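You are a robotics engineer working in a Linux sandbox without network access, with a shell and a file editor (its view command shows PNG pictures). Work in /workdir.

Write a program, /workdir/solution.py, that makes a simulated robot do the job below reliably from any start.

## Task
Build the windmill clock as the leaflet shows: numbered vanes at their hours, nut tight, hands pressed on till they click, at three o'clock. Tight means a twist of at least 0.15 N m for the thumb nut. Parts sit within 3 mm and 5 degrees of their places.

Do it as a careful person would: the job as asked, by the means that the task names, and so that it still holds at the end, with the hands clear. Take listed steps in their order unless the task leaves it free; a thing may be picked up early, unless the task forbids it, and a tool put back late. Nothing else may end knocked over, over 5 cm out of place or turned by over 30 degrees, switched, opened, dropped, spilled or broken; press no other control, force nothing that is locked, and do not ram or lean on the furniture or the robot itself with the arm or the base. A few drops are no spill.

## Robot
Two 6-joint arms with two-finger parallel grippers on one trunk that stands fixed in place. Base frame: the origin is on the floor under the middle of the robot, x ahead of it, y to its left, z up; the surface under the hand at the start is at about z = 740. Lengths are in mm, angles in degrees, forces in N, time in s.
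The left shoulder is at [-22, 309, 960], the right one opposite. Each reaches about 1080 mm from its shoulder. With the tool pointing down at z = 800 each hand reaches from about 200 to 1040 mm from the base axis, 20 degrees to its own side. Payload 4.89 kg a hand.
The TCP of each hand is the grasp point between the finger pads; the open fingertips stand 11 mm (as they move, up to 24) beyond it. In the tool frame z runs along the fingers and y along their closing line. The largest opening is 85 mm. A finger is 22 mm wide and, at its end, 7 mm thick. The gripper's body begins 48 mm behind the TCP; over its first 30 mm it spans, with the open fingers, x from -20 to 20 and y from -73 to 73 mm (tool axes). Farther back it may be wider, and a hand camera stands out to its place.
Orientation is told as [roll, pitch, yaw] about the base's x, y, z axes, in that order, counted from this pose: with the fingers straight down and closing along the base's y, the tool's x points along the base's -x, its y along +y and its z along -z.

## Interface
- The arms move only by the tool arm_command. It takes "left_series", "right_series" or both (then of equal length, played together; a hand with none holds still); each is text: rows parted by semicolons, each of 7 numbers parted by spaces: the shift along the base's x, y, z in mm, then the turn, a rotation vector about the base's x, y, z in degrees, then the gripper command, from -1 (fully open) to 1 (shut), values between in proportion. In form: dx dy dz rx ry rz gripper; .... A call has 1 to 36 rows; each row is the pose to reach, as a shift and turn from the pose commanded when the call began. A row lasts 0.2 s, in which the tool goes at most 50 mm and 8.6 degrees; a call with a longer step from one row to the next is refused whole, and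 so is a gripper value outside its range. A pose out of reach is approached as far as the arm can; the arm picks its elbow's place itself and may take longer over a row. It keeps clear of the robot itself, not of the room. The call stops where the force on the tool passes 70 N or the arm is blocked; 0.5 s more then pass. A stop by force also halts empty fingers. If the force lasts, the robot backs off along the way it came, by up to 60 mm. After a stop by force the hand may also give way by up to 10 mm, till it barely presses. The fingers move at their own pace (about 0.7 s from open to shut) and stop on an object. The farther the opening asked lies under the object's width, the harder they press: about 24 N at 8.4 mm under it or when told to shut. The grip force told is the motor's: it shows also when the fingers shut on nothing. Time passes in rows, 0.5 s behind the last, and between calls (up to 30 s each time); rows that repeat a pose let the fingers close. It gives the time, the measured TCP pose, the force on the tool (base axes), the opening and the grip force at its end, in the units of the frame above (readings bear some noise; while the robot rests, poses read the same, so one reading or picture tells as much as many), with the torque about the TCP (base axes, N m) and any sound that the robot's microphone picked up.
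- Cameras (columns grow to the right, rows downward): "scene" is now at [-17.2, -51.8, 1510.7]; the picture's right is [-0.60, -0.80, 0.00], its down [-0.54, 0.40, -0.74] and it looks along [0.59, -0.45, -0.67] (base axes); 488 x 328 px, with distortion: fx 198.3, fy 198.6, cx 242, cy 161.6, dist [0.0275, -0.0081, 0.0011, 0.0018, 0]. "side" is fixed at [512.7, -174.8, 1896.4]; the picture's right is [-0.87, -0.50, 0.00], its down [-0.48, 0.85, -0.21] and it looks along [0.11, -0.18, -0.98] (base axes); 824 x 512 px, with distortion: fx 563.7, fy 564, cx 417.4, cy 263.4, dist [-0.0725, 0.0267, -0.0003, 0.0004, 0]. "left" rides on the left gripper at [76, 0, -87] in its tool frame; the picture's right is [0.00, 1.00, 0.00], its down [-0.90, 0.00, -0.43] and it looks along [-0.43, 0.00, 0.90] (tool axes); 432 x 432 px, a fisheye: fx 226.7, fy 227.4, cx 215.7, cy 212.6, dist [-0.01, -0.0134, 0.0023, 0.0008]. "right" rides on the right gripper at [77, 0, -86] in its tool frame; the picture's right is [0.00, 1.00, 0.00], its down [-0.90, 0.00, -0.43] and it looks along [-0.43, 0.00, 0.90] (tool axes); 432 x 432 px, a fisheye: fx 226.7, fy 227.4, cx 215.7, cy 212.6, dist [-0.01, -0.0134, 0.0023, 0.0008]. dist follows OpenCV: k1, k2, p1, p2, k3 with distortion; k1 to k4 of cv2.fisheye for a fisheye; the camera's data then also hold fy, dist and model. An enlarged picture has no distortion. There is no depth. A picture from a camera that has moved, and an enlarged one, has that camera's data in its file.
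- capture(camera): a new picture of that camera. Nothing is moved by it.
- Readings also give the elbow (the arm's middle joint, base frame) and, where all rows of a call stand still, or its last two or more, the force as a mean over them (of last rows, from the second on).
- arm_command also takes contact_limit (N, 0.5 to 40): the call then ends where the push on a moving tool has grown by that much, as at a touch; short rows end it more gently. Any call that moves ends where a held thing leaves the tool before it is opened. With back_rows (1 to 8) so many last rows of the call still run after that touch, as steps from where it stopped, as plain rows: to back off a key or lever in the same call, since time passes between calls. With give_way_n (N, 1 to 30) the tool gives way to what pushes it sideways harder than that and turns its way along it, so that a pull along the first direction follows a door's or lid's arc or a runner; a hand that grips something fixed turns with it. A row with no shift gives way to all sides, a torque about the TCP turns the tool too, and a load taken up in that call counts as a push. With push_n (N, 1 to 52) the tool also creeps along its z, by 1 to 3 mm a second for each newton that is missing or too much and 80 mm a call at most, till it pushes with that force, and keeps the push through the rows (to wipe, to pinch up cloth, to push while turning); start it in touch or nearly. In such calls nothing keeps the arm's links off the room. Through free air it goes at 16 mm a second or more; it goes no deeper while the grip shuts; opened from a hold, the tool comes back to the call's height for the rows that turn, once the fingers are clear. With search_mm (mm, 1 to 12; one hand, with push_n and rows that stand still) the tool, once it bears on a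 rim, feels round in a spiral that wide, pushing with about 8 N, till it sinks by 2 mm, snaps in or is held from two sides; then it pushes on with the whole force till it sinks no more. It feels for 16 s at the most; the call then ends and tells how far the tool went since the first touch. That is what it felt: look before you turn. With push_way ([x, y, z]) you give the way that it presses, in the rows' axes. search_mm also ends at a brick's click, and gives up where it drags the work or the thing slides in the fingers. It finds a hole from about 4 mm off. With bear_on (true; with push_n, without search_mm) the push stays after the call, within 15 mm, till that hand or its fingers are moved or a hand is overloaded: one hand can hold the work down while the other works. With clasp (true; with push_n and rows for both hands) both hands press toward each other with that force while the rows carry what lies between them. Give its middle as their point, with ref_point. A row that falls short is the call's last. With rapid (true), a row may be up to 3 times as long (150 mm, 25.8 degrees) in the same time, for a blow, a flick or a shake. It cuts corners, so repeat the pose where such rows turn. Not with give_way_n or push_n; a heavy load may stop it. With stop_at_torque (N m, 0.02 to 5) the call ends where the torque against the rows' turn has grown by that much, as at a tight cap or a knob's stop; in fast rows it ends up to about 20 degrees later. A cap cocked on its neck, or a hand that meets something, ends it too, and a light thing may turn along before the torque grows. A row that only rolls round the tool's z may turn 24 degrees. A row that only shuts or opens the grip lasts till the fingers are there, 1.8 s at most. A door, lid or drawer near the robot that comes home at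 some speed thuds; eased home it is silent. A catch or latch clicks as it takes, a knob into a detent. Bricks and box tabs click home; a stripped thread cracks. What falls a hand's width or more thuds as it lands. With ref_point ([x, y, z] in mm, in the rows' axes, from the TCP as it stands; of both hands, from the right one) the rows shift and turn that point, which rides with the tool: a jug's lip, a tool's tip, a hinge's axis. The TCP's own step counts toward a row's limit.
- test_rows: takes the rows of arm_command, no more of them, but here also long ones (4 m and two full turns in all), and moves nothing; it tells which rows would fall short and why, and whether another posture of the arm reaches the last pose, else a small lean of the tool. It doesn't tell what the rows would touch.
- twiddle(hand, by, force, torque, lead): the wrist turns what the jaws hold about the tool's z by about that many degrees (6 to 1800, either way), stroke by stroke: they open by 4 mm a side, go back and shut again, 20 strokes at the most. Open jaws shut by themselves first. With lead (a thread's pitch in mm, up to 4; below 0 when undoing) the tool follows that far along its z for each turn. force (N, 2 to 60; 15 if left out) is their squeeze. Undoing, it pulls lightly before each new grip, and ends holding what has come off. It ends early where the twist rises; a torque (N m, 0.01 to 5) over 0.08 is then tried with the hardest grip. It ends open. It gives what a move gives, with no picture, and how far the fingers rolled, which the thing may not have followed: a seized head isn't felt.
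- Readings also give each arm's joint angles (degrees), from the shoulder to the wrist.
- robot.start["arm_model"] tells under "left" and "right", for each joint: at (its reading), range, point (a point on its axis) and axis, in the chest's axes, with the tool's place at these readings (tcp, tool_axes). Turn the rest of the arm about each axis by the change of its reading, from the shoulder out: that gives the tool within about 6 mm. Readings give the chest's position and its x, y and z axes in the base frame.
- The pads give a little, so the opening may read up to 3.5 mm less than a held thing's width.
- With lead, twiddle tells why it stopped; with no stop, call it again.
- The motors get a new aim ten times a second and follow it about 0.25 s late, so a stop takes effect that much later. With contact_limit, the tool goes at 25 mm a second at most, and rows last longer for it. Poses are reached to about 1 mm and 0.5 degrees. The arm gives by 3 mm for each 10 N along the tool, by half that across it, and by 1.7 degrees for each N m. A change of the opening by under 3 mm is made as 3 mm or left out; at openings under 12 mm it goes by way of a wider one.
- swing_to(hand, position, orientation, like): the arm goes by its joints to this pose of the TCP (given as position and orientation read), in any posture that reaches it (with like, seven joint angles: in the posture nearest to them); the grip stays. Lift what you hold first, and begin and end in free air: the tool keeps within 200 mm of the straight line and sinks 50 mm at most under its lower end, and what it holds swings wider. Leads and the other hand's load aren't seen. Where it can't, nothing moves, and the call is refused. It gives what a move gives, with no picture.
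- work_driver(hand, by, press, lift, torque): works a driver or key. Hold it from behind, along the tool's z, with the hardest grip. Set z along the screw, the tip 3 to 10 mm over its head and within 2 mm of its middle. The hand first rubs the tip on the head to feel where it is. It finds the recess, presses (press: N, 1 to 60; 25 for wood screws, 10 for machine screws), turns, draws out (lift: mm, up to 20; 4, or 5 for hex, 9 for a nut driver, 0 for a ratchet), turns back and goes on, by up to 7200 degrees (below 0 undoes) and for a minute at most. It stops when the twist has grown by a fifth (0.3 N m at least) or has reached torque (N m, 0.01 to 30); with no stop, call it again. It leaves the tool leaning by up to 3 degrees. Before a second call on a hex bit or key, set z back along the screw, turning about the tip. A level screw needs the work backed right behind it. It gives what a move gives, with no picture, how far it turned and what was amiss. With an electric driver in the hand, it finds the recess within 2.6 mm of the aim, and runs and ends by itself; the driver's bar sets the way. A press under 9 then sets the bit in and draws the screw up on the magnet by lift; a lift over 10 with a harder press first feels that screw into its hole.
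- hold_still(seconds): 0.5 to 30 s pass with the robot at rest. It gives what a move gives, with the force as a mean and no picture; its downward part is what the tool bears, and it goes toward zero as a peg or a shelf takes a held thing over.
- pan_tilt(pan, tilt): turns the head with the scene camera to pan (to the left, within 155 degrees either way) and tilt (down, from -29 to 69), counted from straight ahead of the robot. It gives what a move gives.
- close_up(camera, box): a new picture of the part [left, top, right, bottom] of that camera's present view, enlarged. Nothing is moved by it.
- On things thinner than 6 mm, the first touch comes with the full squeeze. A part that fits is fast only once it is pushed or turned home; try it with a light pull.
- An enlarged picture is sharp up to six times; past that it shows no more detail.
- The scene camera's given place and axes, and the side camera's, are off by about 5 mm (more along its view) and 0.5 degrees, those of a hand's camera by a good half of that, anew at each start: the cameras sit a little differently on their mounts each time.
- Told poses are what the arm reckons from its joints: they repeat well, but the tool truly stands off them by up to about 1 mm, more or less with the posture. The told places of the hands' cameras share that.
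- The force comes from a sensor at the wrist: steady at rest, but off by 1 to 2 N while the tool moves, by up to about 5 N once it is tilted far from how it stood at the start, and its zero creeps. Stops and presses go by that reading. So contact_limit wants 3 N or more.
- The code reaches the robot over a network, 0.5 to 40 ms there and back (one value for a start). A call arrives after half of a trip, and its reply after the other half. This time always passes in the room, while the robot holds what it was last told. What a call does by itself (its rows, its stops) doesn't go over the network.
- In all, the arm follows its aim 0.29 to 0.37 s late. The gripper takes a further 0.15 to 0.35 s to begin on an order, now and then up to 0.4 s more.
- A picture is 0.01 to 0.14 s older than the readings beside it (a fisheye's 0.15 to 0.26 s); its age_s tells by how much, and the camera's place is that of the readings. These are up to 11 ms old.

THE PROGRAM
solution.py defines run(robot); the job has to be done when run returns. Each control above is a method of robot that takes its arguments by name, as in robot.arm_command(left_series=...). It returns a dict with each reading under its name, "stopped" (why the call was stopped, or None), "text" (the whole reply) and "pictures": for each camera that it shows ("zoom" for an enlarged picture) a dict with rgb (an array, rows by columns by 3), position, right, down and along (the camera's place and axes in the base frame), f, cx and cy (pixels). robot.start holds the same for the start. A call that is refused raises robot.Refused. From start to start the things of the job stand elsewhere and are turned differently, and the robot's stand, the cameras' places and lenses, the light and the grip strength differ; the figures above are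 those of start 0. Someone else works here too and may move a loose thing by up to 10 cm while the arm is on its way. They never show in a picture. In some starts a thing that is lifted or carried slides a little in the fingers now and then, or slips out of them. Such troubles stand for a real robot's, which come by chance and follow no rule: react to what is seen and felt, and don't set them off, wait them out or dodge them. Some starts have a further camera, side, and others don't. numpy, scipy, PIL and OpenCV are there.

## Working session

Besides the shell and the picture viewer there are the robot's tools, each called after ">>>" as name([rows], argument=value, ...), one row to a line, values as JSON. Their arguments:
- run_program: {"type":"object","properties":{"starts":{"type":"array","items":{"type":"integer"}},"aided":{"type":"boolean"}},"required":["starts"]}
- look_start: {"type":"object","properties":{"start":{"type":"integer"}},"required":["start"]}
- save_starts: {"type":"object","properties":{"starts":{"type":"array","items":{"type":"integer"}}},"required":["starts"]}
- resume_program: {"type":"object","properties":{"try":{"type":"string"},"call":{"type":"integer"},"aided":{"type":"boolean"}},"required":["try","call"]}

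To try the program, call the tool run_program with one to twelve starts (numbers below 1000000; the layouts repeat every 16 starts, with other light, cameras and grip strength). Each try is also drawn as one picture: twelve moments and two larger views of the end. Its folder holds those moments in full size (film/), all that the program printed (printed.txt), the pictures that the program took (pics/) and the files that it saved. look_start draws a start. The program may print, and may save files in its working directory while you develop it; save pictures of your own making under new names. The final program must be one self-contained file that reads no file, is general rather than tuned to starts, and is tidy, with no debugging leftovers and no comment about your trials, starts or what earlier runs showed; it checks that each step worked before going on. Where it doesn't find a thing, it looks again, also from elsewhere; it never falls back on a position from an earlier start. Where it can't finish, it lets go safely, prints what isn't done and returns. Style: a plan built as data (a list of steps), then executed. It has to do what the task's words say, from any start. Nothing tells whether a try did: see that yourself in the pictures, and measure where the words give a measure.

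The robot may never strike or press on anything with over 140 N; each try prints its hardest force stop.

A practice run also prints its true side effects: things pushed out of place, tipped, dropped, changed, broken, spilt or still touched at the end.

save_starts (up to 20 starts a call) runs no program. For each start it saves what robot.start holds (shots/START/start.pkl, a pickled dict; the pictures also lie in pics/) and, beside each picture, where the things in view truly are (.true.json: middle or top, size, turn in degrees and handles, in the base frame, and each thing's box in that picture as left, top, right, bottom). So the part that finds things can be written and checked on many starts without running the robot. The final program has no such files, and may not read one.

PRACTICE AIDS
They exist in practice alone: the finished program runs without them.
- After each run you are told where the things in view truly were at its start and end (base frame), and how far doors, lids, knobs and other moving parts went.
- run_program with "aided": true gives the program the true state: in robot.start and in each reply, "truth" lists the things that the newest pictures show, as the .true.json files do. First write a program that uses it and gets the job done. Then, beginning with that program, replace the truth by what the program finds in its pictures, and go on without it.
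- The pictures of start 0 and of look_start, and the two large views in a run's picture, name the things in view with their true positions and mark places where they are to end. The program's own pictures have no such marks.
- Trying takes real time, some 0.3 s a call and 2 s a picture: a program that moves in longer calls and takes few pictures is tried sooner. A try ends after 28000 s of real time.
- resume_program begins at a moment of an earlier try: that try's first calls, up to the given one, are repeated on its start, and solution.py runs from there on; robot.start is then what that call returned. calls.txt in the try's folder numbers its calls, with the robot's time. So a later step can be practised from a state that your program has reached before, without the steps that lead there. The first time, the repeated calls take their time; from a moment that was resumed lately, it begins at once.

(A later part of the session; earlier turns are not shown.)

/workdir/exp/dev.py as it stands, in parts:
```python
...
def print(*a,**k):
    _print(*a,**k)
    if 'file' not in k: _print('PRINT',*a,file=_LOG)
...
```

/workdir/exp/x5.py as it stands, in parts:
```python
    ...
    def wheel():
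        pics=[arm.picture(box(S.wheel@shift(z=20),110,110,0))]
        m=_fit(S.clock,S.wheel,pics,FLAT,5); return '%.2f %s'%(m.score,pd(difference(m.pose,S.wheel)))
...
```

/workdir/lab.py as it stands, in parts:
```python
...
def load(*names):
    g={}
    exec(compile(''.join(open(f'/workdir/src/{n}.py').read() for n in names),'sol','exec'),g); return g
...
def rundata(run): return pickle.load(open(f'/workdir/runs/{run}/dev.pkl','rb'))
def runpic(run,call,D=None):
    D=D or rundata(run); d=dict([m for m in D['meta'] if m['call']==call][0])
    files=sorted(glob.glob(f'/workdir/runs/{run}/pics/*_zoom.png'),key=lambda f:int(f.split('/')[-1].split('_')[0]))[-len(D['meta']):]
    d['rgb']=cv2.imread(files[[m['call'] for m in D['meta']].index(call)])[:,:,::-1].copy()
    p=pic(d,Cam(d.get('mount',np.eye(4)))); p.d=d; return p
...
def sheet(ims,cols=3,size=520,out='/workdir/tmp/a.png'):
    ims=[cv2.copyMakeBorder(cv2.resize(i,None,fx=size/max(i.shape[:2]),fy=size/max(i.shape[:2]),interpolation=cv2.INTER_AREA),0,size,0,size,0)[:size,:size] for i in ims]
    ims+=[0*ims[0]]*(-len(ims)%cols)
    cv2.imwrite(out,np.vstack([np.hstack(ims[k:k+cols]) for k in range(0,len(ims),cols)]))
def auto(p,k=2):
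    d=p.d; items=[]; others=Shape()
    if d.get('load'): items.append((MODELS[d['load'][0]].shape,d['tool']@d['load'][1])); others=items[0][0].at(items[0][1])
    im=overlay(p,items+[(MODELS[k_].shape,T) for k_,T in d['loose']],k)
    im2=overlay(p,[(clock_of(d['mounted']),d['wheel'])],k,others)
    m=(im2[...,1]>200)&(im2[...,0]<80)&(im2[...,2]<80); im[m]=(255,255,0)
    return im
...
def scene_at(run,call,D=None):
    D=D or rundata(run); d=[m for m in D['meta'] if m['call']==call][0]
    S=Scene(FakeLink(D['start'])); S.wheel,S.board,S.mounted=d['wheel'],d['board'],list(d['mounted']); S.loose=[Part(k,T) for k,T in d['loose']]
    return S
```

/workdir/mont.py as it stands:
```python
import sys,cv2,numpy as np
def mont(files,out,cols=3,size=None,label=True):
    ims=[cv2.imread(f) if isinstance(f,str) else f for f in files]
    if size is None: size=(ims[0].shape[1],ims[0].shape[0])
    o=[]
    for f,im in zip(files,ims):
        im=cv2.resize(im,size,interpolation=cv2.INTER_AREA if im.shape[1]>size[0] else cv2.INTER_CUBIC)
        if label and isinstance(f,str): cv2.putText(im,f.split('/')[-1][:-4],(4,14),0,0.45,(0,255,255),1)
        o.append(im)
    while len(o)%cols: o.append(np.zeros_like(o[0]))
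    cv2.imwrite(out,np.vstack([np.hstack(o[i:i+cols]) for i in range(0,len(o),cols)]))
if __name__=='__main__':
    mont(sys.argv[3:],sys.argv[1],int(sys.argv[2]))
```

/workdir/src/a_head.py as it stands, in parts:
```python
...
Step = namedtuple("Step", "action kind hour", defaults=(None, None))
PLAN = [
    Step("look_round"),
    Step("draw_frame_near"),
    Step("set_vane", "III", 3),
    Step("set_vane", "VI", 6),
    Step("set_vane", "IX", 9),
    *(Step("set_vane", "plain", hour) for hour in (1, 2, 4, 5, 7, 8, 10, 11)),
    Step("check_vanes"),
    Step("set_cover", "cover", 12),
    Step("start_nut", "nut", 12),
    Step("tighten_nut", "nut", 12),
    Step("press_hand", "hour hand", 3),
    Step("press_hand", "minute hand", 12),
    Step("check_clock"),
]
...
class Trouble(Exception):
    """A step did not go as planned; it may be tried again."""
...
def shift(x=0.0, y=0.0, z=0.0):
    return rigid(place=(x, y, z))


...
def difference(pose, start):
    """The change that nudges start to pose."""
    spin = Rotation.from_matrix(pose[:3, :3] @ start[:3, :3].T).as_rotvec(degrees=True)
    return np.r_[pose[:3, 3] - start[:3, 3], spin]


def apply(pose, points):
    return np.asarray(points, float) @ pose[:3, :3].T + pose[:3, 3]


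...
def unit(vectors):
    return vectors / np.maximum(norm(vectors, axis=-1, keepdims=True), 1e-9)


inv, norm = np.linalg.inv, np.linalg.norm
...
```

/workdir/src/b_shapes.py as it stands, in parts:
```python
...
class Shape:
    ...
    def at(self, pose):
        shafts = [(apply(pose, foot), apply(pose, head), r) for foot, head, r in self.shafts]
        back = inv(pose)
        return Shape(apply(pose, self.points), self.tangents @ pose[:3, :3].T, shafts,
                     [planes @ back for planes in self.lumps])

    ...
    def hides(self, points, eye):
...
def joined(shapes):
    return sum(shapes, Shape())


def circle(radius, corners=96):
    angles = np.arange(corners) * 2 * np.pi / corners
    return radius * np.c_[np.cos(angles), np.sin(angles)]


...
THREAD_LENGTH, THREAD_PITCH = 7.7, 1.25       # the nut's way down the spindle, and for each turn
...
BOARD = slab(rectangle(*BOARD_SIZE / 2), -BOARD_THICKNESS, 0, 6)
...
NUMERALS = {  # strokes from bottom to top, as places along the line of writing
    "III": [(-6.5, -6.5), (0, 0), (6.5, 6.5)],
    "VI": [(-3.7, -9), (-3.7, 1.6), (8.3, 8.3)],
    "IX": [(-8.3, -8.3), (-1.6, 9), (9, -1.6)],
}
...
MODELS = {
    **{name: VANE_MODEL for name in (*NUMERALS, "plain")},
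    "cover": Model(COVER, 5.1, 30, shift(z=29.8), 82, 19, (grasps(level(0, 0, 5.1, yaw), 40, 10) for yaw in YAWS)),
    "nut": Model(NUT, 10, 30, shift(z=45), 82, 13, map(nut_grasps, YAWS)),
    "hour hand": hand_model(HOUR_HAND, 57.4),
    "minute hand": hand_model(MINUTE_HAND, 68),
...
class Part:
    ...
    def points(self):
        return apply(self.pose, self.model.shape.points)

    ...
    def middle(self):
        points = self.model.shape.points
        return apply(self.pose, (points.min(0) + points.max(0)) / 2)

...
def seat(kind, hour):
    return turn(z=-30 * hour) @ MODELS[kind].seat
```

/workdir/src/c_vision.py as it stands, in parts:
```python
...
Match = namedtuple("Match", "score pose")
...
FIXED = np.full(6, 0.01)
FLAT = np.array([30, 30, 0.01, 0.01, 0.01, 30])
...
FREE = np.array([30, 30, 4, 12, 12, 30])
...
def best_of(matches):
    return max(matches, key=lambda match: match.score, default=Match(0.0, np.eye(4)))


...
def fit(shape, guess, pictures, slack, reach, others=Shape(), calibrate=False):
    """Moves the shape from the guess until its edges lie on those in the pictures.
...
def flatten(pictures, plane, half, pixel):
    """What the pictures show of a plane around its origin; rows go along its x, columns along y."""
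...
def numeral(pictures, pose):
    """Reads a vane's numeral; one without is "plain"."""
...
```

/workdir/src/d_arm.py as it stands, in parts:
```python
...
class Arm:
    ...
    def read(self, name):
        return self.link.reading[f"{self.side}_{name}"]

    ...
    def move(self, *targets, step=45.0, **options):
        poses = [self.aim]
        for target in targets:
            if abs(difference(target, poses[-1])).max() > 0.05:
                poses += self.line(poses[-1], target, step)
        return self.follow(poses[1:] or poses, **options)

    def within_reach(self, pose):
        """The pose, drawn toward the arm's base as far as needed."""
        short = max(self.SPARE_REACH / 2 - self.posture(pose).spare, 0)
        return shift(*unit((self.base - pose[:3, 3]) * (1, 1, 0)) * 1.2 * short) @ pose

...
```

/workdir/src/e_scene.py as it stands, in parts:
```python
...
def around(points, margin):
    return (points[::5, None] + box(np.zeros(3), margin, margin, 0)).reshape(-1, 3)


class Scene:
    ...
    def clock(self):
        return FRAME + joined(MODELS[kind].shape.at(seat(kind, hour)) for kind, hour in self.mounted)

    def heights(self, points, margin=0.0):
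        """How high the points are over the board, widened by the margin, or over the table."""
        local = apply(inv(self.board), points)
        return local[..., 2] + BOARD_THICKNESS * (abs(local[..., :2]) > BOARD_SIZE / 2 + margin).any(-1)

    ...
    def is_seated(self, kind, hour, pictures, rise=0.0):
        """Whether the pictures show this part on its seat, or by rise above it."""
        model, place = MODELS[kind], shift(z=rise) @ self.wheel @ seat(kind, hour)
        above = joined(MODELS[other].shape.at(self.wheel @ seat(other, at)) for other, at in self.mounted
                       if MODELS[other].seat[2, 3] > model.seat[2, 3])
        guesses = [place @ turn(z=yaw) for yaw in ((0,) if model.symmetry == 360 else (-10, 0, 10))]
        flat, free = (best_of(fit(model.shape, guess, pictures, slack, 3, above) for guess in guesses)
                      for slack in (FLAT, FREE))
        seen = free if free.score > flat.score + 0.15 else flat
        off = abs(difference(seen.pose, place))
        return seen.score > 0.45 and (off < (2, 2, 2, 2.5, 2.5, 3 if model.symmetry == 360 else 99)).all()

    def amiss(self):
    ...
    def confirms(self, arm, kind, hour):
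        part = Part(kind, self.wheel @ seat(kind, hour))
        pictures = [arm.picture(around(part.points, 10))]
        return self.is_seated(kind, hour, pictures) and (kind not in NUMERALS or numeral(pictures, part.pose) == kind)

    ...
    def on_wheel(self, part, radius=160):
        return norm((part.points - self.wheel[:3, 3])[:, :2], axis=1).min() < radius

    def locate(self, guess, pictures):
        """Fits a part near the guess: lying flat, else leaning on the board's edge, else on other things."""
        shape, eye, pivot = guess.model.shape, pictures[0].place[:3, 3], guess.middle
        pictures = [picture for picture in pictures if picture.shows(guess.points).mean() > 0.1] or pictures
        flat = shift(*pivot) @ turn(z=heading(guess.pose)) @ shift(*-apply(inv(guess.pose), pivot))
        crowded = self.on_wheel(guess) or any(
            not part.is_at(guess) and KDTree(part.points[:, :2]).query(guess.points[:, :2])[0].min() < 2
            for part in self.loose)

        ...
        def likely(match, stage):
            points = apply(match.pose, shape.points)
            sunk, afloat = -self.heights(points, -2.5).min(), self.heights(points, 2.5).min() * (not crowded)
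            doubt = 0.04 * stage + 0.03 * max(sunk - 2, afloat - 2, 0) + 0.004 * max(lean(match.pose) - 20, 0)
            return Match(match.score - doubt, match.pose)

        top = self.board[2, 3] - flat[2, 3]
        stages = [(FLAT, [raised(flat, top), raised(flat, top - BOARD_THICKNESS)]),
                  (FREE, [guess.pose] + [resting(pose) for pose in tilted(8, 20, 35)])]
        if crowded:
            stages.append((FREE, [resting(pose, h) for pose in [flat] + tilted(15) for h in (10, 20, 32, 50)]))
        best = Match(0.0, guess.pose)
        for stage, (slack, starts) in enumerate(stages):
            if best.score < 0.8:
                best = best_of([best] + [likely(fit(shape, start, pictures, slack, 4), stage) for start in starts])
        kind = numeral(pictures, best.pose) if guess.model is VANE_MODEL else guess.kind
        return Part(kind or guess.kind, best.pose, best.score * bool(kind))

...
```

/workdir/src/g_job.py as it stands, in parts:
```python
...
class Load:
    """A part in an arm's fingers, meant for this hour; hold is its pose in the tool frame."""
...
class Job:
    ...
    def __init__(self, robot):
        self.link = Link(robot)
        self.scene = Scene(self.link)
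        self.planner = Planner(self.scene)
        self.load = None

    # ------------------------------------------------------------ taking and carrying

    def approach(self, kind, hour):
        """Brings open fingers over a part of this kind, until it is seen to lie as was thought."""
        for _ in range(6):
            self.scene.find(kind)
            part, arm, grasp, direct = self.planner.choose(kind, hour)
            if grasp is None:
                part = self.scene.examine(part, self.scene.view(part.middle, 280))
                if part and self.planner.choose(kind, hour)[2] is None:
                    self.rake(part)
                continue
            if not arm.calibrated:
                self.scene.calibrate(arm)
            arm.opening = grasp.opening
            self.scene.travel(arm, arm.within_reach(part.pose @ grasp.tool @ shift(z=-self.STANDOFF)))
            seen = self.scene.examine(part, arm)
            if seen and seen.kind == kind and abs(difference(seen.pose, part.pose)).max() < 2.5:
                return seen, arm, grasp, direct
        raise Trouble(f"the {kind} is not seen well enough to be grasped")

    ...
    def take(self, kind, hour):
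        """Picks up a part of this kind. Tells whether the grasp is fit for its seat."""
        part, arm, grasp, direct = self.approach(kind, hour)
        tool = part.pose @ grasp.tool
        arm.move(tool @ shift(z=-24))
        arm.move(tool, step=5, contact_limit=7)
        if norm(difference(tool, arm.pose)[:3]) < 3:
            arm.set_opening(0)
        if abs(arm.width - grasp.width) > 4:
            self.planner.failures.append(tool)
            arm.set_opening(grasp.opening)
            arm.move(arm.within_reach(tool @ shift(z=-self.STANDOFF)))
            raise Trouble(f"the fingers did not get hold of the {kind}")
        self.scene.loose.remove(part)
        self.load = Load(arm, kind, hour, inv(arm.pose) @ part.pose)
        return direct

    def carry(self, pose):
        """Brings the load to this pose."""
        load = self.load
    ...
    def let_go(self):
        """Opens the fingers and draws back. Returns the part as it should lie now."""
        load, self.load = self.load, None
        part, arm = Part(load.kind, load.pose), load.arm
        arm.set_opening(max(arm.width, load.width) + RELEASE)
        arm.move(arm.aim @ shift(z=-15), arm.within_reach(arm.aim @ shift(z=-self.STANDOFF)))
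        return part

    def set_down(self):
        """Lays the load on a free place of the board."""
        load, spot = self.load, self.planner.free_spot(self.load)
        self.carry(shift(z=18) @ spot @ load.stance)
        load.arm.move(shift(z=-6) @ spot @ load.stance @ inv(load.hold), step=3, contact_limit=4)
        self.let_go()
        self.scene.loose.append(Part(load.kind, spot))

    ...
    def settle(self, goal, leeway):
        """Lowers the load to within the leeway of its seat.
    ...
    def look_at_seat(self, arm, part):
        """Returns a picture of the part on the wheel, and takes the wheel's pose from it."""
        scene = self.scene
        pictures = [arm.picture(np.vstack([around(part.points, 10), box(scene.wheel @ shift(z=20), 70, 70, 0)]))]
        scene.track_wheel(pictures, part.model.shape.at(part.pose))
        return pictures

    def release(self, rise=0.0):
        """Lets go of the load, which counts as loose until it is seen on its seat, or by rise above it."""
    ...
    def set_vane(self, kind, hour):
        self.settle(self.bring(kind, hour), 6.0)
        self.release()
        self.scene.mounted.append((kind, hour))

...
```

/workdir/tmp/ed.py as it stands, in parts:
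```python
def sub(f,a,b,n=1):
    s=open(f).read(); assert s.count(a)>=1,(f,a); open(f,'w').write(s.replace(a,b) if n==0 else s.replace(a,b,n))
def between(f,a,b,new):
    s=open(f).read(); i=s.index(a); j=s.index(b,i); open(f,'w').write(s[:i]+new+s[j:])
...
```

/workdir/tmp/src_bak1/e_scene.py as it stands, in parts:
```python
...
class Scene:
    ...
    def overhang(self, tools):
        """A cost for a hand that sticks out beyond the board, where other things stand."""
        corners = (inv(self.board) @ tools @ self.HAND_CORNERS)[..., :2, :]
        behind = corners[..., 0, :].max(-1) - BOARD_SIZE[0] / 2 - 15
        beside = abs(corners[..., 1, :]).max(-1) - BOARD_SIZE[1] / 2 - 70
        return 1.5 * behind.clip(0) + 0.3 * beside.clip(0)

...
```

View /workdir/tmp/a.png

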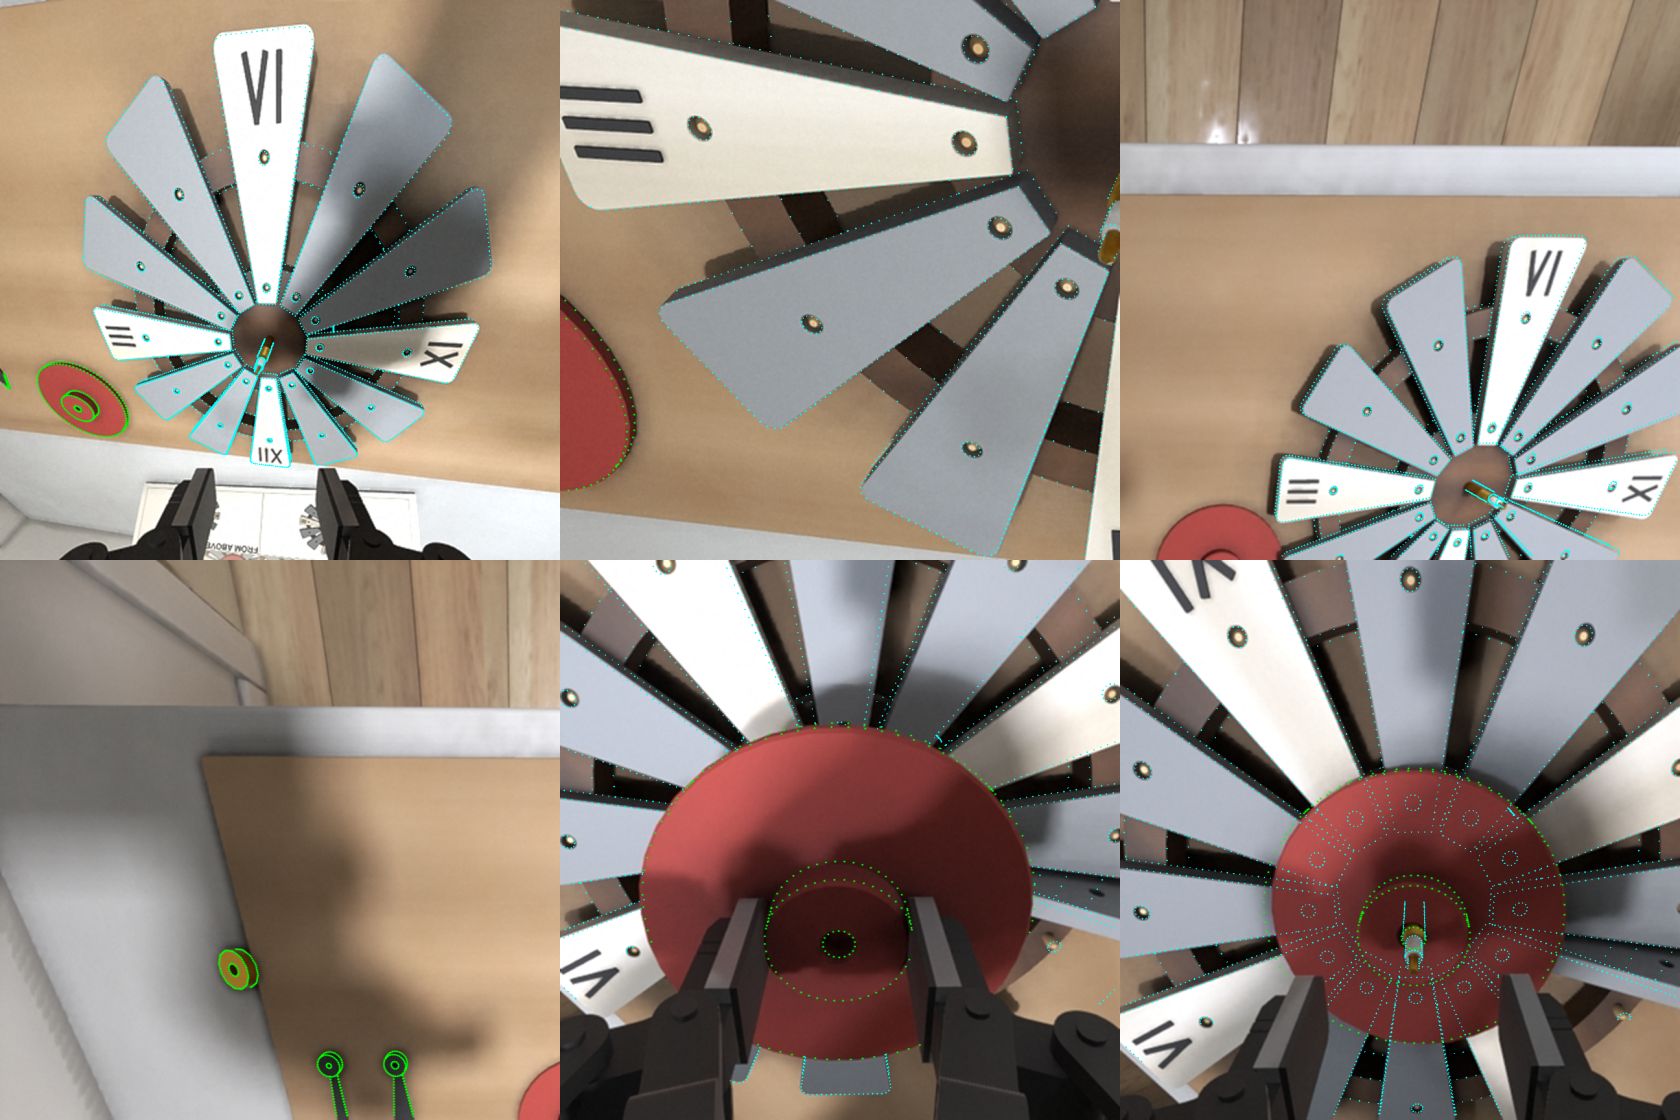

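```bash
cd /workdir && sed -n '/^STEP 19/,$p' runs/032_start5/log.txt | cut -c1-200 | head -50; echo; sed -n '/^STEP 18/,$p' runs/032_start6/log.txt | cut -c1-330 | head -70; grep -n "minute" runs/032_start6/log.txt | grep -o "minute hand', '[^)]*)" | head
```

```text
STEP 19 check clock call 410
#411 t704/1583 arm_ r view<amiss  (826.7 6.7 942.4) (10.6 -17.2 -1.1) w 26.4 F (-0.2 0.8 0.8) Mz -0.05  
#413 pic right amiss<check_clock
     fit track_wheel 5511 0.72 [833.4 36.6 749.5 | yaw -0.1 lean 0.0] (0.0 0.1 -0.0 -0.0 -0.0 0.0)
#414 pic right confirms<amiss
#415 pic right confirms<amiss
#416 pic right confirms<amiss
#417 pic right confirms<amiss
#418 pic right confirms<amiss
#419 pic right confirms<amiss
#420 pic right confirms<amiss
#421 pic right confirms<amiss
#422 pic right confirms<amiss
#423 pic right confirms<amiss
#424 pic right confirms<amiss
#425 pic right confirms<amiss
#426 pic right confirms<amiss
#427 pic right confirms<amiss
#428 pic right confirms<amiss
#429 t710/1599 arm_ r view<amiss  (799.0 55.6 939.6) (-0.8 0.3 143.0) w 26.4 F (-0.3 0.9 0.9) Mz 0.0  
#430 t711/1600 arm_ r view<amiss  (796.9 58.5 940.0) (-0.1 0.1 150.2) w 26.4 F (0.3 -0.1 0.1) Mz 0.01  
#432 pic right amiss<check_clock
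     fit track_wheel 5511 0.78 [833.1 36.8 749.5 | yaw -0.1 lean 0.0] (-0.2 0.1 -0.0 -0.0 0.0 0.0)
#433 pic right confirms<amiss
#434 t717/1607 arm_ r view<amiss  (804.8 26.8 939.9) (0.1 -0.1 3.7) w 26.4 F (0.1 0.8 0.5) Mz 0.01  
#435 t721/1611 arm_ r view<amiss  (810.6 0.6 939.3) (0.0 0.0 -119.6) w 26.4 F (0.9 0.5 1.2) Mz 0.01  
#437 pic right amiss<check_clock
     fit track_wheel 5511 0.78 [833.3 36.1 749.5 | yaw -0.1 lean 0.0] (0.2 -0.6 0.0 -0.0 0.0 -0.0)
#438 pic right confirms<amiss
  == amiss [('VI', 6)] cpu 1.2
PRINT check clock: not on their seats: [('VI', 6)]
#439 t724/1615 arm_ r view<find_wheel  (814.8 5.4 959.4) (0.0 0.0 -119.5) w 26.4 F (0.8 0.4 0.7) Mz 0.0  
#441 pic right find_wheel<recover
  == find_wheel [833.3 36.5 749.5 | yaw -0.1 lean 0.0] cpu 2.5
#442 t731/1624 arm_ r view<amiss  (826.7 6.7 942.1) (10.6 -17.3 -1.2) w 26.4 F (0.0 1.0 0.9) Mz -0.02  
#444 pic right amiss<check_clock
     fit track_wheel 5511 0.73 [833.6 36.8 749.5 | yaw -0.1 lean 0.0] (0.2 0.3 -0.0 -0.0 -0.0 0.0)
#445 pic right confirms<amiss
#446 pic right confirms<amiss
#447 pic right confirms<amiss
#448 pic right confirms<amiss
#449 pic right confirms<amiss
#450 pic right confirms<amiss
#451 pic right confirms<amiss
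#452 pic right confirms<amiss
#453 pic right confirms<amiss
#454 pic right confirms<amiss
#455 pic right confirms<amiss
#456 pic right confirms<amiss
#457 pic right confirms<amiss

STEP 18 press hand (minute hand at 12) call 417
  == choose (('minute hand', 12), '[850.6 -472.7 750.8 | yaw 3.3 lean 10.6]', 'right', '[2.5 0.0 26.5 | yaw 180.0 lean 6.0]', 1.7999999999999998, 18, 34, np.True_) cpu 0.0
#418 t732/1580 arm_ r approach<take  (848.7 -462.7 821.7) (-8.0 -0.7 2.9) w 34.3 F (0.1 0.0 0.6) Mz 0.01  
#420 pic right examine<approach
  == examine ('minute hand', '[850.4 -476.5 741.8 | yaw 2.0 lean 1.7]', np.float64(0.67), '(-0.2 -3.8 -9.0 6.1 7.9 -1.0)') cpu 1.4
  == choose (('minute hand', 12), '[850.4 -476.5 741.8 | yaw 2.0 lean 1.7]', 'right', '[0.0 1.0 28.7 | yaw 90.0 lean 12.0]', 19.1, 18, 34, np.True_) cpu 0.0
#421 t739/1587 arm_ r approach<take  (851.0 -463.9 814.2) (-0.7 -13.4 -87.7) w 34.3 F (0.2 -0.3 1.4) Mz 0.0  
#423 pic right examine<approach
  == examine None cpu 1.4
#424 t745/1594 arm_ r view<survey  (790.6 -370.3 1153.5) (0.6 -10.0 0.1) w 34.3 F (0.5 0.4 0.3) Mz 0.01  
#426 pic right survey<find
#427 pic right survey<find
#428 pic right survey<find
#429 pic right survey<find
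     fit survey 834 0.85 [835.6 -17.0 749.6 | yaw -0.1 lean 0.0] (1.0 0.1 -0.0 0.0 0.0 -0.1)
  == survey ((np.float64(19.606569399246393), np.float64(-350.0), 0), [('minute hand', '[851.8 -476.3 740.6 | yaw 2.3 lean 0.0]', np.float64(0.64))]) cpu 2.2
  == choose (('minute hand', 12), '[851.8 -476.3 740.6 | yaw 2.3 lean 0.0]', 'right', '[-0.0 -2.0 28.7 | yaw 90.0 lean 12.0]', 25.1, 18, 34, np.True_) cpu 0.0
#430 t752/1604 arm_ r approach<take  (851.2 -468.9 813.0) (0.0 -12.2 -87.6) w 34.3 F (0.3 0.0 1.3) Mz 0.02  
#432 pic right examine<approach
  == examine None cpu 1.4
#433 t758/1611 arm_ r view<survey  (791.1 -370.8 1152.9) (0.7 -10.1 0.0) w 34.3 F (0.2 0.6 0.4) Mz -0.03  
#435 pic right survey<find
#436 pic right survey<find
#437 pic right survey<find
#438 pic right survey<find
     fit survey 834 0.84 [835.8 -17.4 749.6 | yaw -0.1 lean 0.0] (0.2 -0.4 -0.0 0.0 0.0 -0.0)
  == survey ((np.float64(20.06673532674349), np.float64(-350.0), 0), []) cpu 2.2
#439 t763/1619 arm_ r view<survey  (842.2 -346.2 1158.5) (0.0 -0.1 0.0) w 34.3 F (0.5 0.2 0.4) Mz -0.01  
#441 pic right survey<find
#442 pic right survey<find
#443 pic right survey<find
#444 pic right survey<find
     fit survey 834 0.86 [836.0 -17.1 749.6 | yaw -0.2 lean 0.0] (0.2 0.3 -0.0 0.0 0.0 -0.0)
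  == survey ((0, -330, 0), []) cpu 3.2
#445 t770/1630 arm_ r park<view  (439.9 -356.5 1029.5) (0.1 -0.1 0.0) w 34.3 F (0.6 -0.2 0.4) Mz 0.0  
#446 t773/1632 arm_ l view<survey  (843.3 316.3 1157.3) (-0.1 -0.2 29.9) w 45.5 F (0.0 -0.2 0.3) Mz -0.03  
#448 pic left survey<find
#449 pic left survey<find
#450 pic left survey<find
#451 pic left survey<find
     fit survey 834 0.90 [835.4 -16.9 749.6 | yaw 0.0 lean 0.0] (-0.6 0.2 -0.0 -0.0 0.0 0.2)
  == survey ((0, 330, 0), []) cpu 2.3
#452 t779/1641 arm_ l view<survey  (781.1 18.1 1152.6) (-5.1 -8.7 0.4) w 45.5 F (0.0 0.2 0.1) Mz -0.04  
#454 pic left survey<find
#455 pic left survey<find
#456 pic left survey<find
#457 pic left survey<find
     fit survey 834 0.88 [834.4 -15.8 749.6 | yaw -0.0 lean 0.0] (-1.1 1.1 -0.0 -0.0 0.0 -0.0)
  == survey ((0, 0, 0), []) cpu 5.3
#458 t788/1655 arm_ l park<view  (440.6 357.3 1029.3) (-0.4 -0.3 0.0) w 45.5 F (0.4 -0.5 0.1) Mz -0.02  
#459 t792/1657 arm_ r view<survey  (803.7 -446.3 1151.4) (-10.0 0.7 90.3) w 34.3 F (0.4 0.5 0.1) Mz -0.02  
#461 pic right survey<find
#462 pic right survey<find
#463 pic right survey<find
#464 pic right survey<find
     fit survey 834 0.81 [836.1 -16.1 749.6 | yaw -0.2 lean 0.0] (0.6 0.8 -0.0 0.0 0.0 -0.2)
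  == survey ((40, -440, 90), []) cpu 2.1
#465 t798/1666 arm_ r park<view  (439.7 -356.6 1030.0) (0.2 0.0 0.1) w 34.3 F (0.0 0.6 -0.4) Mz 0.02  
#466 t802/1668 arm_ l view<survey  (806.9 417.0 1150.7) (9.7 0.0 -90.1) w 45.5 F (0.4 0.1 0.1) Mz -0.04  
#468 pic left survey<find
#469 pic left survey<find
#470 pic left survey<find
#471 pic left survey<find
     fit survey 834 0.62 [834.6 -15.5 749.6 | yaw 0.1 lean 0.0] (-1.5 0.6 -0.0 -0.0 0.0 0.2)
  == survey ((40, 440, 90), []) cpu 2.7
#472 t808/1677 arm_ l park<view  (440.6 357.5 1029.4) (-0.2 -0.1 0.2) w 45.5 F (0.4 0.3 0.4) Mz -0.03  
#473 t812/1679 arm_ r view<survey  (766.8 -180.1 1151.9) (-9.6 -2.9 90.5) w 34.3 F (0.1 0.1 0.4) Mz 0.02  
#475 pic right survey<find
#476 pic right survey<find
#477 pic right survey<find
minute hand', '[850.6 -472.7 750.8 | yaw 3.3 lean 10.6]', np.float64(0.7)
minute hand', '[850.6 -472.7 750.8 | yaw 3.3 lean 10.6]', np.float64(0.7)
minute hand', '[850.6 -472.7 750.8 | yaw 3.3 lean 10.6]', np.float64(0.7)
minute hand', '[850.6 -472.7 750.8 | yaw 3.3 lean 10.6]', np.float64(0.7)
minute hand', '[850.4 -476.5 741.8 | yaw 2.0 lean 1.7]', np.float64(0.67)
minute hand', '[851.8 -476.3 740.6 | yaw 2.3 lean 0.0]', np.float64(0.64)
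minute hand', '[851.6 -476.1 740.6 | yaw 1.9 lean 0.0]', np.float64(0.65)
minute hand', '[851.9 -476.4 740.6 | yaw 2.1 lean 0.0]', np.float64(0.67)
minute hand', '[851.9 -476.5 740.6 | yaw 2.0 lean 0.0]', np.float64(0.66)
minute hand', '[851.8 -476.6 740.6 | yaw 2.2 lean 0.0]', np.float64(0.64)
```

```bash
cd /workdir && cat > tmp/x.py <<'EOF'
from lab import *
R='032_start6'; D=rundata(R)
ims=[]
for c in (420,423,432):
    p=runpic(R,c,D); ims.append(auto(p,3))
R='032_start5'; D=rundata(R)
for c in (415,433,438):
    p=runpic(R,c,D); ims.append(auto(p,3))
    S=scene_at(R,c,D)
    pose=S.wheel@seat('VI',6)
    print(c,S.is_seated('VI',6,[p]),numeral([p],pose))
    image,known=flatten([p],pose@shift(42,0,9),(15,16),0.5); print(known.mean())
sheet(ims,3,560)
EOF
python3 < tmp/x.py
```

```text
415 False VI
1.0
433 False VI
0.9823455233291298
438 False VI
1.0
```

View /workdir/tmp/a.png

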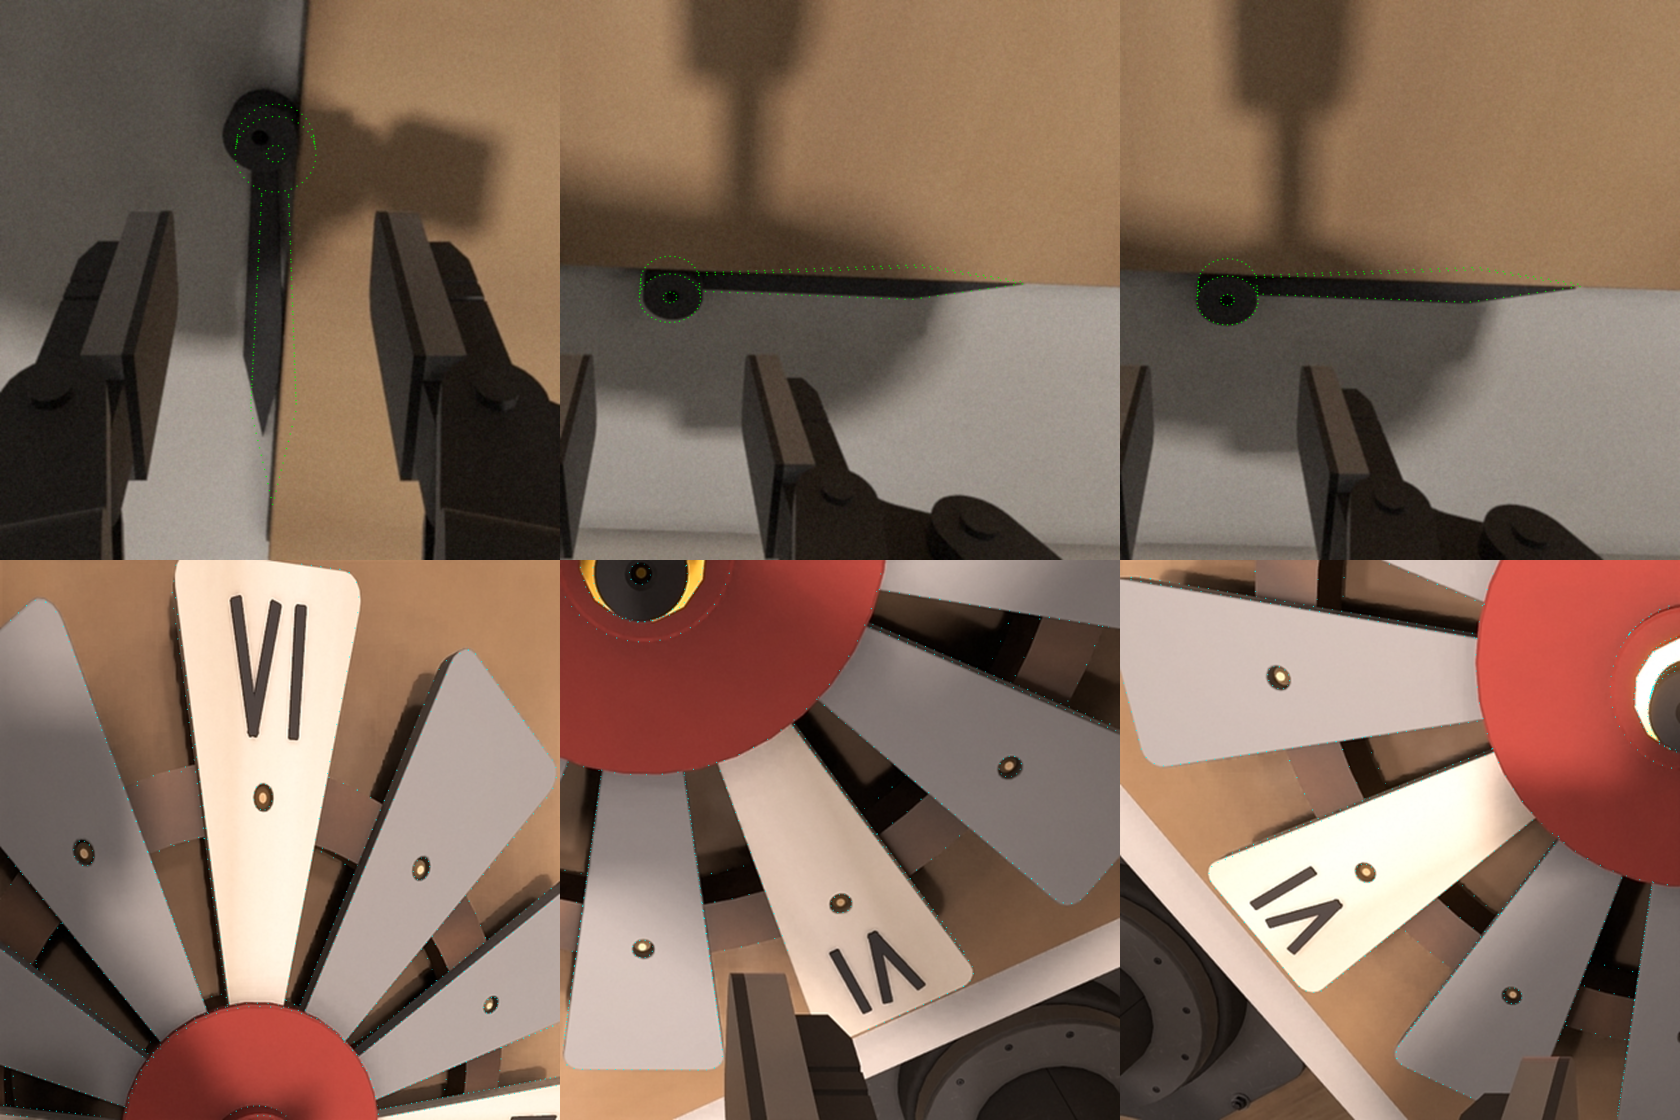

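```bash
cd /workdir && cat > tmp/x.py <<'EOF'
from lab import *
R='032_start5'; D=rundata(R)
for c,kind,hour in ((415,'VI',6),(433,'VI',6),(438,'VI',6),(414,'III',3),(416,'IX',9),(420,'plain',5),(421,'plain',7)):
    p=runpic(R,c,D); S=scene_at(R,c,D); self=S
    model, place = MODELS[kind], S.wheel @ seat(kind, hour)
    above = joined(MODELS[other].shape.at(self.wheel @ seat(other, at)) for other, at in self.mounted
                       if MODELS[other].seat[2, 3] > model.seat[2, 3])
    for slack in (FIXED,FLAT,FREE):
        m=fit(model.shape,place,[p],slack,3,above); print(c,kind,'%.2f'%m.score,difference(m.pose,place).round(1))
EOF
python3 < tmp/x.py; cat runs/032_start5/printed.txt | tail -5
```

```text
415 VI 0.68 [ 0.  0.  0. -0.  0. -0.]
415 VI 0.73 [ 0.1  0.2 -0.   0.  -0.  -0.2]
415 VI 0.95 [-0.   1.1 -1.7  5.4 -0.3 -0.3]
433 VI 0.68 [-0.  0.  0. -0. -0. -0.]
433 VI 0.73 [-0.   0.2 -0.   0.  -0.  -0.4]
433 VI 0.95 [-0.3  0.7 -0.8  3.8  1.7 -0.3]
438 VI 0.67 [ 0.  0. -0. -0. -0. -0.]
438 VI 0.74 [ 0.1  0.1 -0.  -0.   0.  -0.3]
438 VI 0.92 [-0.8 -0.9 -1.9 -5.4  2.5 -0.4]
414 III 0.80 [ 0. -0.  0. -0.  0.  0.]
414 III 0.93 [ 0.3 -0.  -0.  -0.  -0.  -0.1]
414 III 0.93 [ 0.7 -0.3 -0.8 -0.2 -0.7 -0.2]
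416 IX 0.86 [-0. -0. -0. -0. -0.  0.]
416 IX 0.89 [-0.2 -0.   0.   0.  -0.  -0. ]
416 IX 0.92 [ 0.4  0.6 -1.1  0.5 -0.7  0.2]
420 plain 0.87 [-0.  0. -0. -0. -0. -0.]
420 plain 0.96 [-0.1  0.1 -0.   0.  -0.  -0.3]
420 plain 0.96 [-0.1  0.1 -0.   0.2 -0.5 -0.3]
421 plain 0.89 [-0. -0. -0. -0. -0.  0.]
421 plain 0.94 [-0.  -0.1 -0.  -0.  -0.   0.3]
421 plain 0.94 [-0.1  0.2 -0.6  0.1  0.1  0.3]
check clock: not on their seats: [('VI', 6)]
check clock: not on their seats: [('VI', 6)]
check clock: not on their seats: [('VI', 6)]
check clock: not on their seats: [('VI', 6)]
reached step 19 of 20 calls 625 t 890.4 real 1857
```

```bash
cd /workdir && rm -rf tmp/src_bak2 && cp -r src tmp/src_bak2 && cat tmp/ed.py && cat > tmp/e1.py <<'EOF'
exec(open('/workdir/tmp/ed.py').read())
sub(A,'''    Step("check_vanes"),
    Step("set_cover", "cover", 12),
    Step("start_nut", "nut", 12),
''','''    Step("check_parts"),
    Step("set_cover", "cover", 12),
    Step("start_nut", "nut", 12),
    Step("check_parts"),
''')
sub(A,'Step("check_clock")','Step("check_parts")')
sub(E,'''        off = abs(difference(seen.pose, place))
        return seen.score > 0.45 and (off < (2, 2, 2, 2.5, 2.5, 3 if model.symmetry == 360 else 99)).all()
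''','''        off, lifted = difference(seen.pose, place), apply(seen.pose - place, model.shape.points)[:, 2].max()
        return (seen.score > 0.45 and norm(off[:2]) < 2.5 and off[2] < 2 and lifted < 4.5
                and (model.symmetry < 360 or abs(off[5]) < 3))
''')
sub(E,'''        return self.is_seated(kind, hour, pictures) and (kind not in NUMERALS or numeral(pictures, part.pose) == kind)''',
'''        return (self.is_seated(kind, hour, pictures)
                and (kind not in NUMERALS or numeral(pictures, part.pose) in (kind, None)))''')
sub(E,'''        best = Match(0.0, guess.pose)
        for stage, (slack, starts) in enumerate(stages):
            if best.score < 0.8:
                best = best_of([best] + [likely(fit(shape, start, pictures, slack, 4), stage) for start in starts])
''','''        best, board = Match(0.0, guess.pose), BOARD.at(shift(z=-1.5) @ self.board)
        for stage, (slack, starts) in enumerate(stages):
            if best.score < 0.8:
                best = best_of([best] + [likely(fit(shape, start, pictures, slack, 4, board), stage)
                                         for start in starts])
''')
sub(G,'''        self.load = None

    # ------------------------------------------------------------ taking''','''        self.load = None
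        self.todo = set(range(len(PLAN)))
        self.fastened = False      # once the nut has been turned, nothing under it is taken off again

    # ------------------------------------------------------------ taking''')
sub(G,'''            if seen and seen.kind == kind and abs(difference(seen.pose, part.pose)).max() < 2.5:
                return seen, arm, grasp, direct
''','''            if seen is None:
                self.planner.failures.append(part.pose @ grasp.tool)
            elif seen.kind == kind and abs(difference(seen.pose, part.pose)).max() < 2.5:
                return seen, arm, grasp, direct
''')
sub(G,'''        self.load = Load(arm, kind, hour, inv(arm.pose) @ part.pose)
        return direct
''','''        self.load = Load(arm, kind, hour, inv(arm.pose) @ part.pose)
        if self.scene.overhang(part).any():
            arm.move(arm.within_reach(shift(*self.scene.overhang(part), 1) @ arm.aim), step=5, contact_limit=8)
        return direct
''')
sub(E,'''    def locate(self, guess''','''    def overhang(self, part):
        """The way out for a part that lies under the mounted vanes' ends, which it would lift off."""
        outward = (part.points - self.wheel[:3, 3])[self.heights(part.points) < 19, :2]
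        ends = apply(self.wheel, self.clock.points)[:, :2]
        if not len(outward) or KDTree(ends).query(part.points[:, :2])[0].min() > 6:
            return np.zeros(2)
        nearest = outward[norm(outward, axis=1).argmin()]
        return unit(nearest) * max(WHEEL_RADIUS + 6 - norm(nearest), 0)

    def locate(self, guess''')
EOF
sed -n 1,20p tmp/ed.py
```

```text
def sub(f,a,b,n=1):
    s=open(f).read(); assert s.count(a)>=1,(f,a); open(f,'w').write(s.replace(a,b) if n==0 else s.replace(a,b,n))
def between(f,a,b,new):
    s=open(f).read(); i=s.index(a); j=s.index(b,i); open(f,'w').write(s[:i]+new+s[j:])
A,B,C,D,E,F,G=['/workdir/src/'+n+'.py' for n in ('a_head','b_shapes','c_vision','d_arm','e_scene','f_planner','g_job')]
def sub(f,a,b,n=1):
    s=open(f).read(); assert s.count(a)>=1,(f,a); open(f,'w').write(s.replace(a,b) if n==0 else s.replace(a,b,n))
def between(f,a,b,new):
    s=open(f).read(); i=s.index(a); j=s.index(b,i); open(f,'w').write(s[:i]+new+s[j:])
A,B,C,D,E,F,G=['/workdir/src/'+n+'.py' for n in ('a_head','b_shapes','c_vision','d_arm','e_scene','f_planner','g_job')]
```

```bash
cd /workdir && python3 - <<'EOF'
s=open('tmp/e1.py').read()
s=s[:s.index("sub(G,'''        self.load = Load(arm, kind, hour, inv(arm.pose) @ part.pose)")]
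s+='''
sub(G,"""        self.load = Load(arm, kind, hour, inv(arm.pose) @ part.pose)
        return direct
""","""        self.load = Load(arm, kind, hour, inv(arm.pose) @ part.pose)
        way_out = self.planner.way_out(part)
        if way_out.any():
            arm.move(arm.within_reach(shift(*way_out, 1) @ arm.aim), step=5, contact_limit=8)
        return direct
""")
sub(F,"""    def rim_grasp(self, arm):""","""    def way_out(self, part):
        \\"\\"\\"The shift that draws a part out from under the vanes' ends, which it would lift off.\\"\\"\\"
        wheel = self.scene.wheel
        nearest = min((part.points - wheel[:3, 3])[:, :2], key=norm)
        covered = self.scene.clock.at(wheel).hides(around(part.points, 4), part.middle + (0, 0, 1e4)).any()
        return unit(nearest) * (DIAL_RADIUS + 8 - norm(nearest)) * (covered and norm(nearest) > RIM_RADIUS - 2)

    def rim_grasp(self, arm):""")
sub(B,"SPINDLE_TOP = 75.0\\n","SPINDLE_TOP = 75.0\\nRIM_RADIUS, DIAL_RADIUS = 117.8, 153.0        # of the wheel, and of the vanes' ends\\n")
sub(B,"circle(117.8, 24)","circle(RIM_RADIUS, 24)")
sub(B,"(101.6, 117.8)","(101.6, RIM_RADIUS)")
sub(E,"""    def on_wheel(self, part, radius=160):
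        return norm((part.points - self.wheel[:3, 3])[:, :2], axis=1).min() < radius
""","""    def on_wheel(self, part):
        return norm((part.points - self.wheel[:3, 3])[:, :2], axis=1).min() < DIAL_RADIUS + 7
""")
sub(G,"""    def bring(self, kind, hour):
        \\"\\"\\"Fetches a part and lines it up over its seat. Returns the seat in the wheel's frame.\\"\\"\\"
        for other in [part.kind for part in self.scene.loose if part.kind != kind and self.scene.on_wheel(part)]:
            self.take(other, 12)
            self.set_down()
""","""    def clear_wheel(self, but=None):
        \\"\\"\\"Takes loose parts off the wheel, the highest first.\\"\\"\\"
        for part in sorted(self.scene.loose, key=lambda part: -part.middle[2]):
            if part.kind != but and self.scene.on_wheel(part):
                self.take(part.kind, 12)
                self.set_down()

    def bring(self, kind, hour):
        \\"\\"\\"Fetches a part and lines it up over its seat. Returns the seat in the wheel's frame.\\"\\"\\"
        self.clear_wheel(but=kind)
""")
sub(G,"""        \\"\\"\\"Lets go of the load, which counts as loose until it is seen on its seat, or by rise above it.\\"\\"\\"
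        scene, arm, hour = self.scene, self.load.arm, self.load.hour
        part = self.let_go()
        scene.loose.append(part)
        if not scene.is_seated(part.kind, hour, self.look_at_seat(arm, part), rise):
            raise Trouble(f"the {part.kind} does not sit on its place")
        scene.loose.remove(part)
""","""        \\"\\"\\"Lets go of the load and checks that it sits on its seat, or by rise above it. Returns it, still loose.\\"\\"\\"
        scene, arm, hour = self.scene, self.load.arm, self.load.hour
        part = self.let_go()
        scene.loose.append(part)
        if not scene.is_seated(part.kind, hour, self.look_at_seat(arm, part), rise):
            raise Trouble(f"the {part.kind} does not sit on its place")
        return part
""")
between(G,"    def set_vane(self","    def tighten_nut","""    def set_vane(self, kind, hour):
        self.settle(self.bring(kind, hour), 6.0)
        self.release()
        self.scene.mount(kind, hour)

    def set_cover(self, kind, hour):
        self.settle(self.bring(kind, hour), 12.0)
        self.release()
        self.scene.mount(kind, hour)

    def start_nut(self, kind, hour):
        self.settle(self.bring(kind, hour), THREAD_LENGTH + 3)
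        self.release(THREAD_LENGTH)

""")
'''
open('tmp/e1.py','w').write(s)
EOF
python3 tmp/e1.py && grep -n "mounted.append\|release(" src/*
```

```text
src/g_job.py:211:    def release(self, rise=0.0):
src/g_job.py:307:        self.release()
src/g_job.py:312:        self.release()
src/g_job.py:317:        self.release(THREAD_LENGTH)
src/g_job.py:333:        scene.mounted.append((kind, hour))
src/g_job.py:348:            self.release()
src/g_job.py:355:        self.scene.mounted.append((kind, hour))
```

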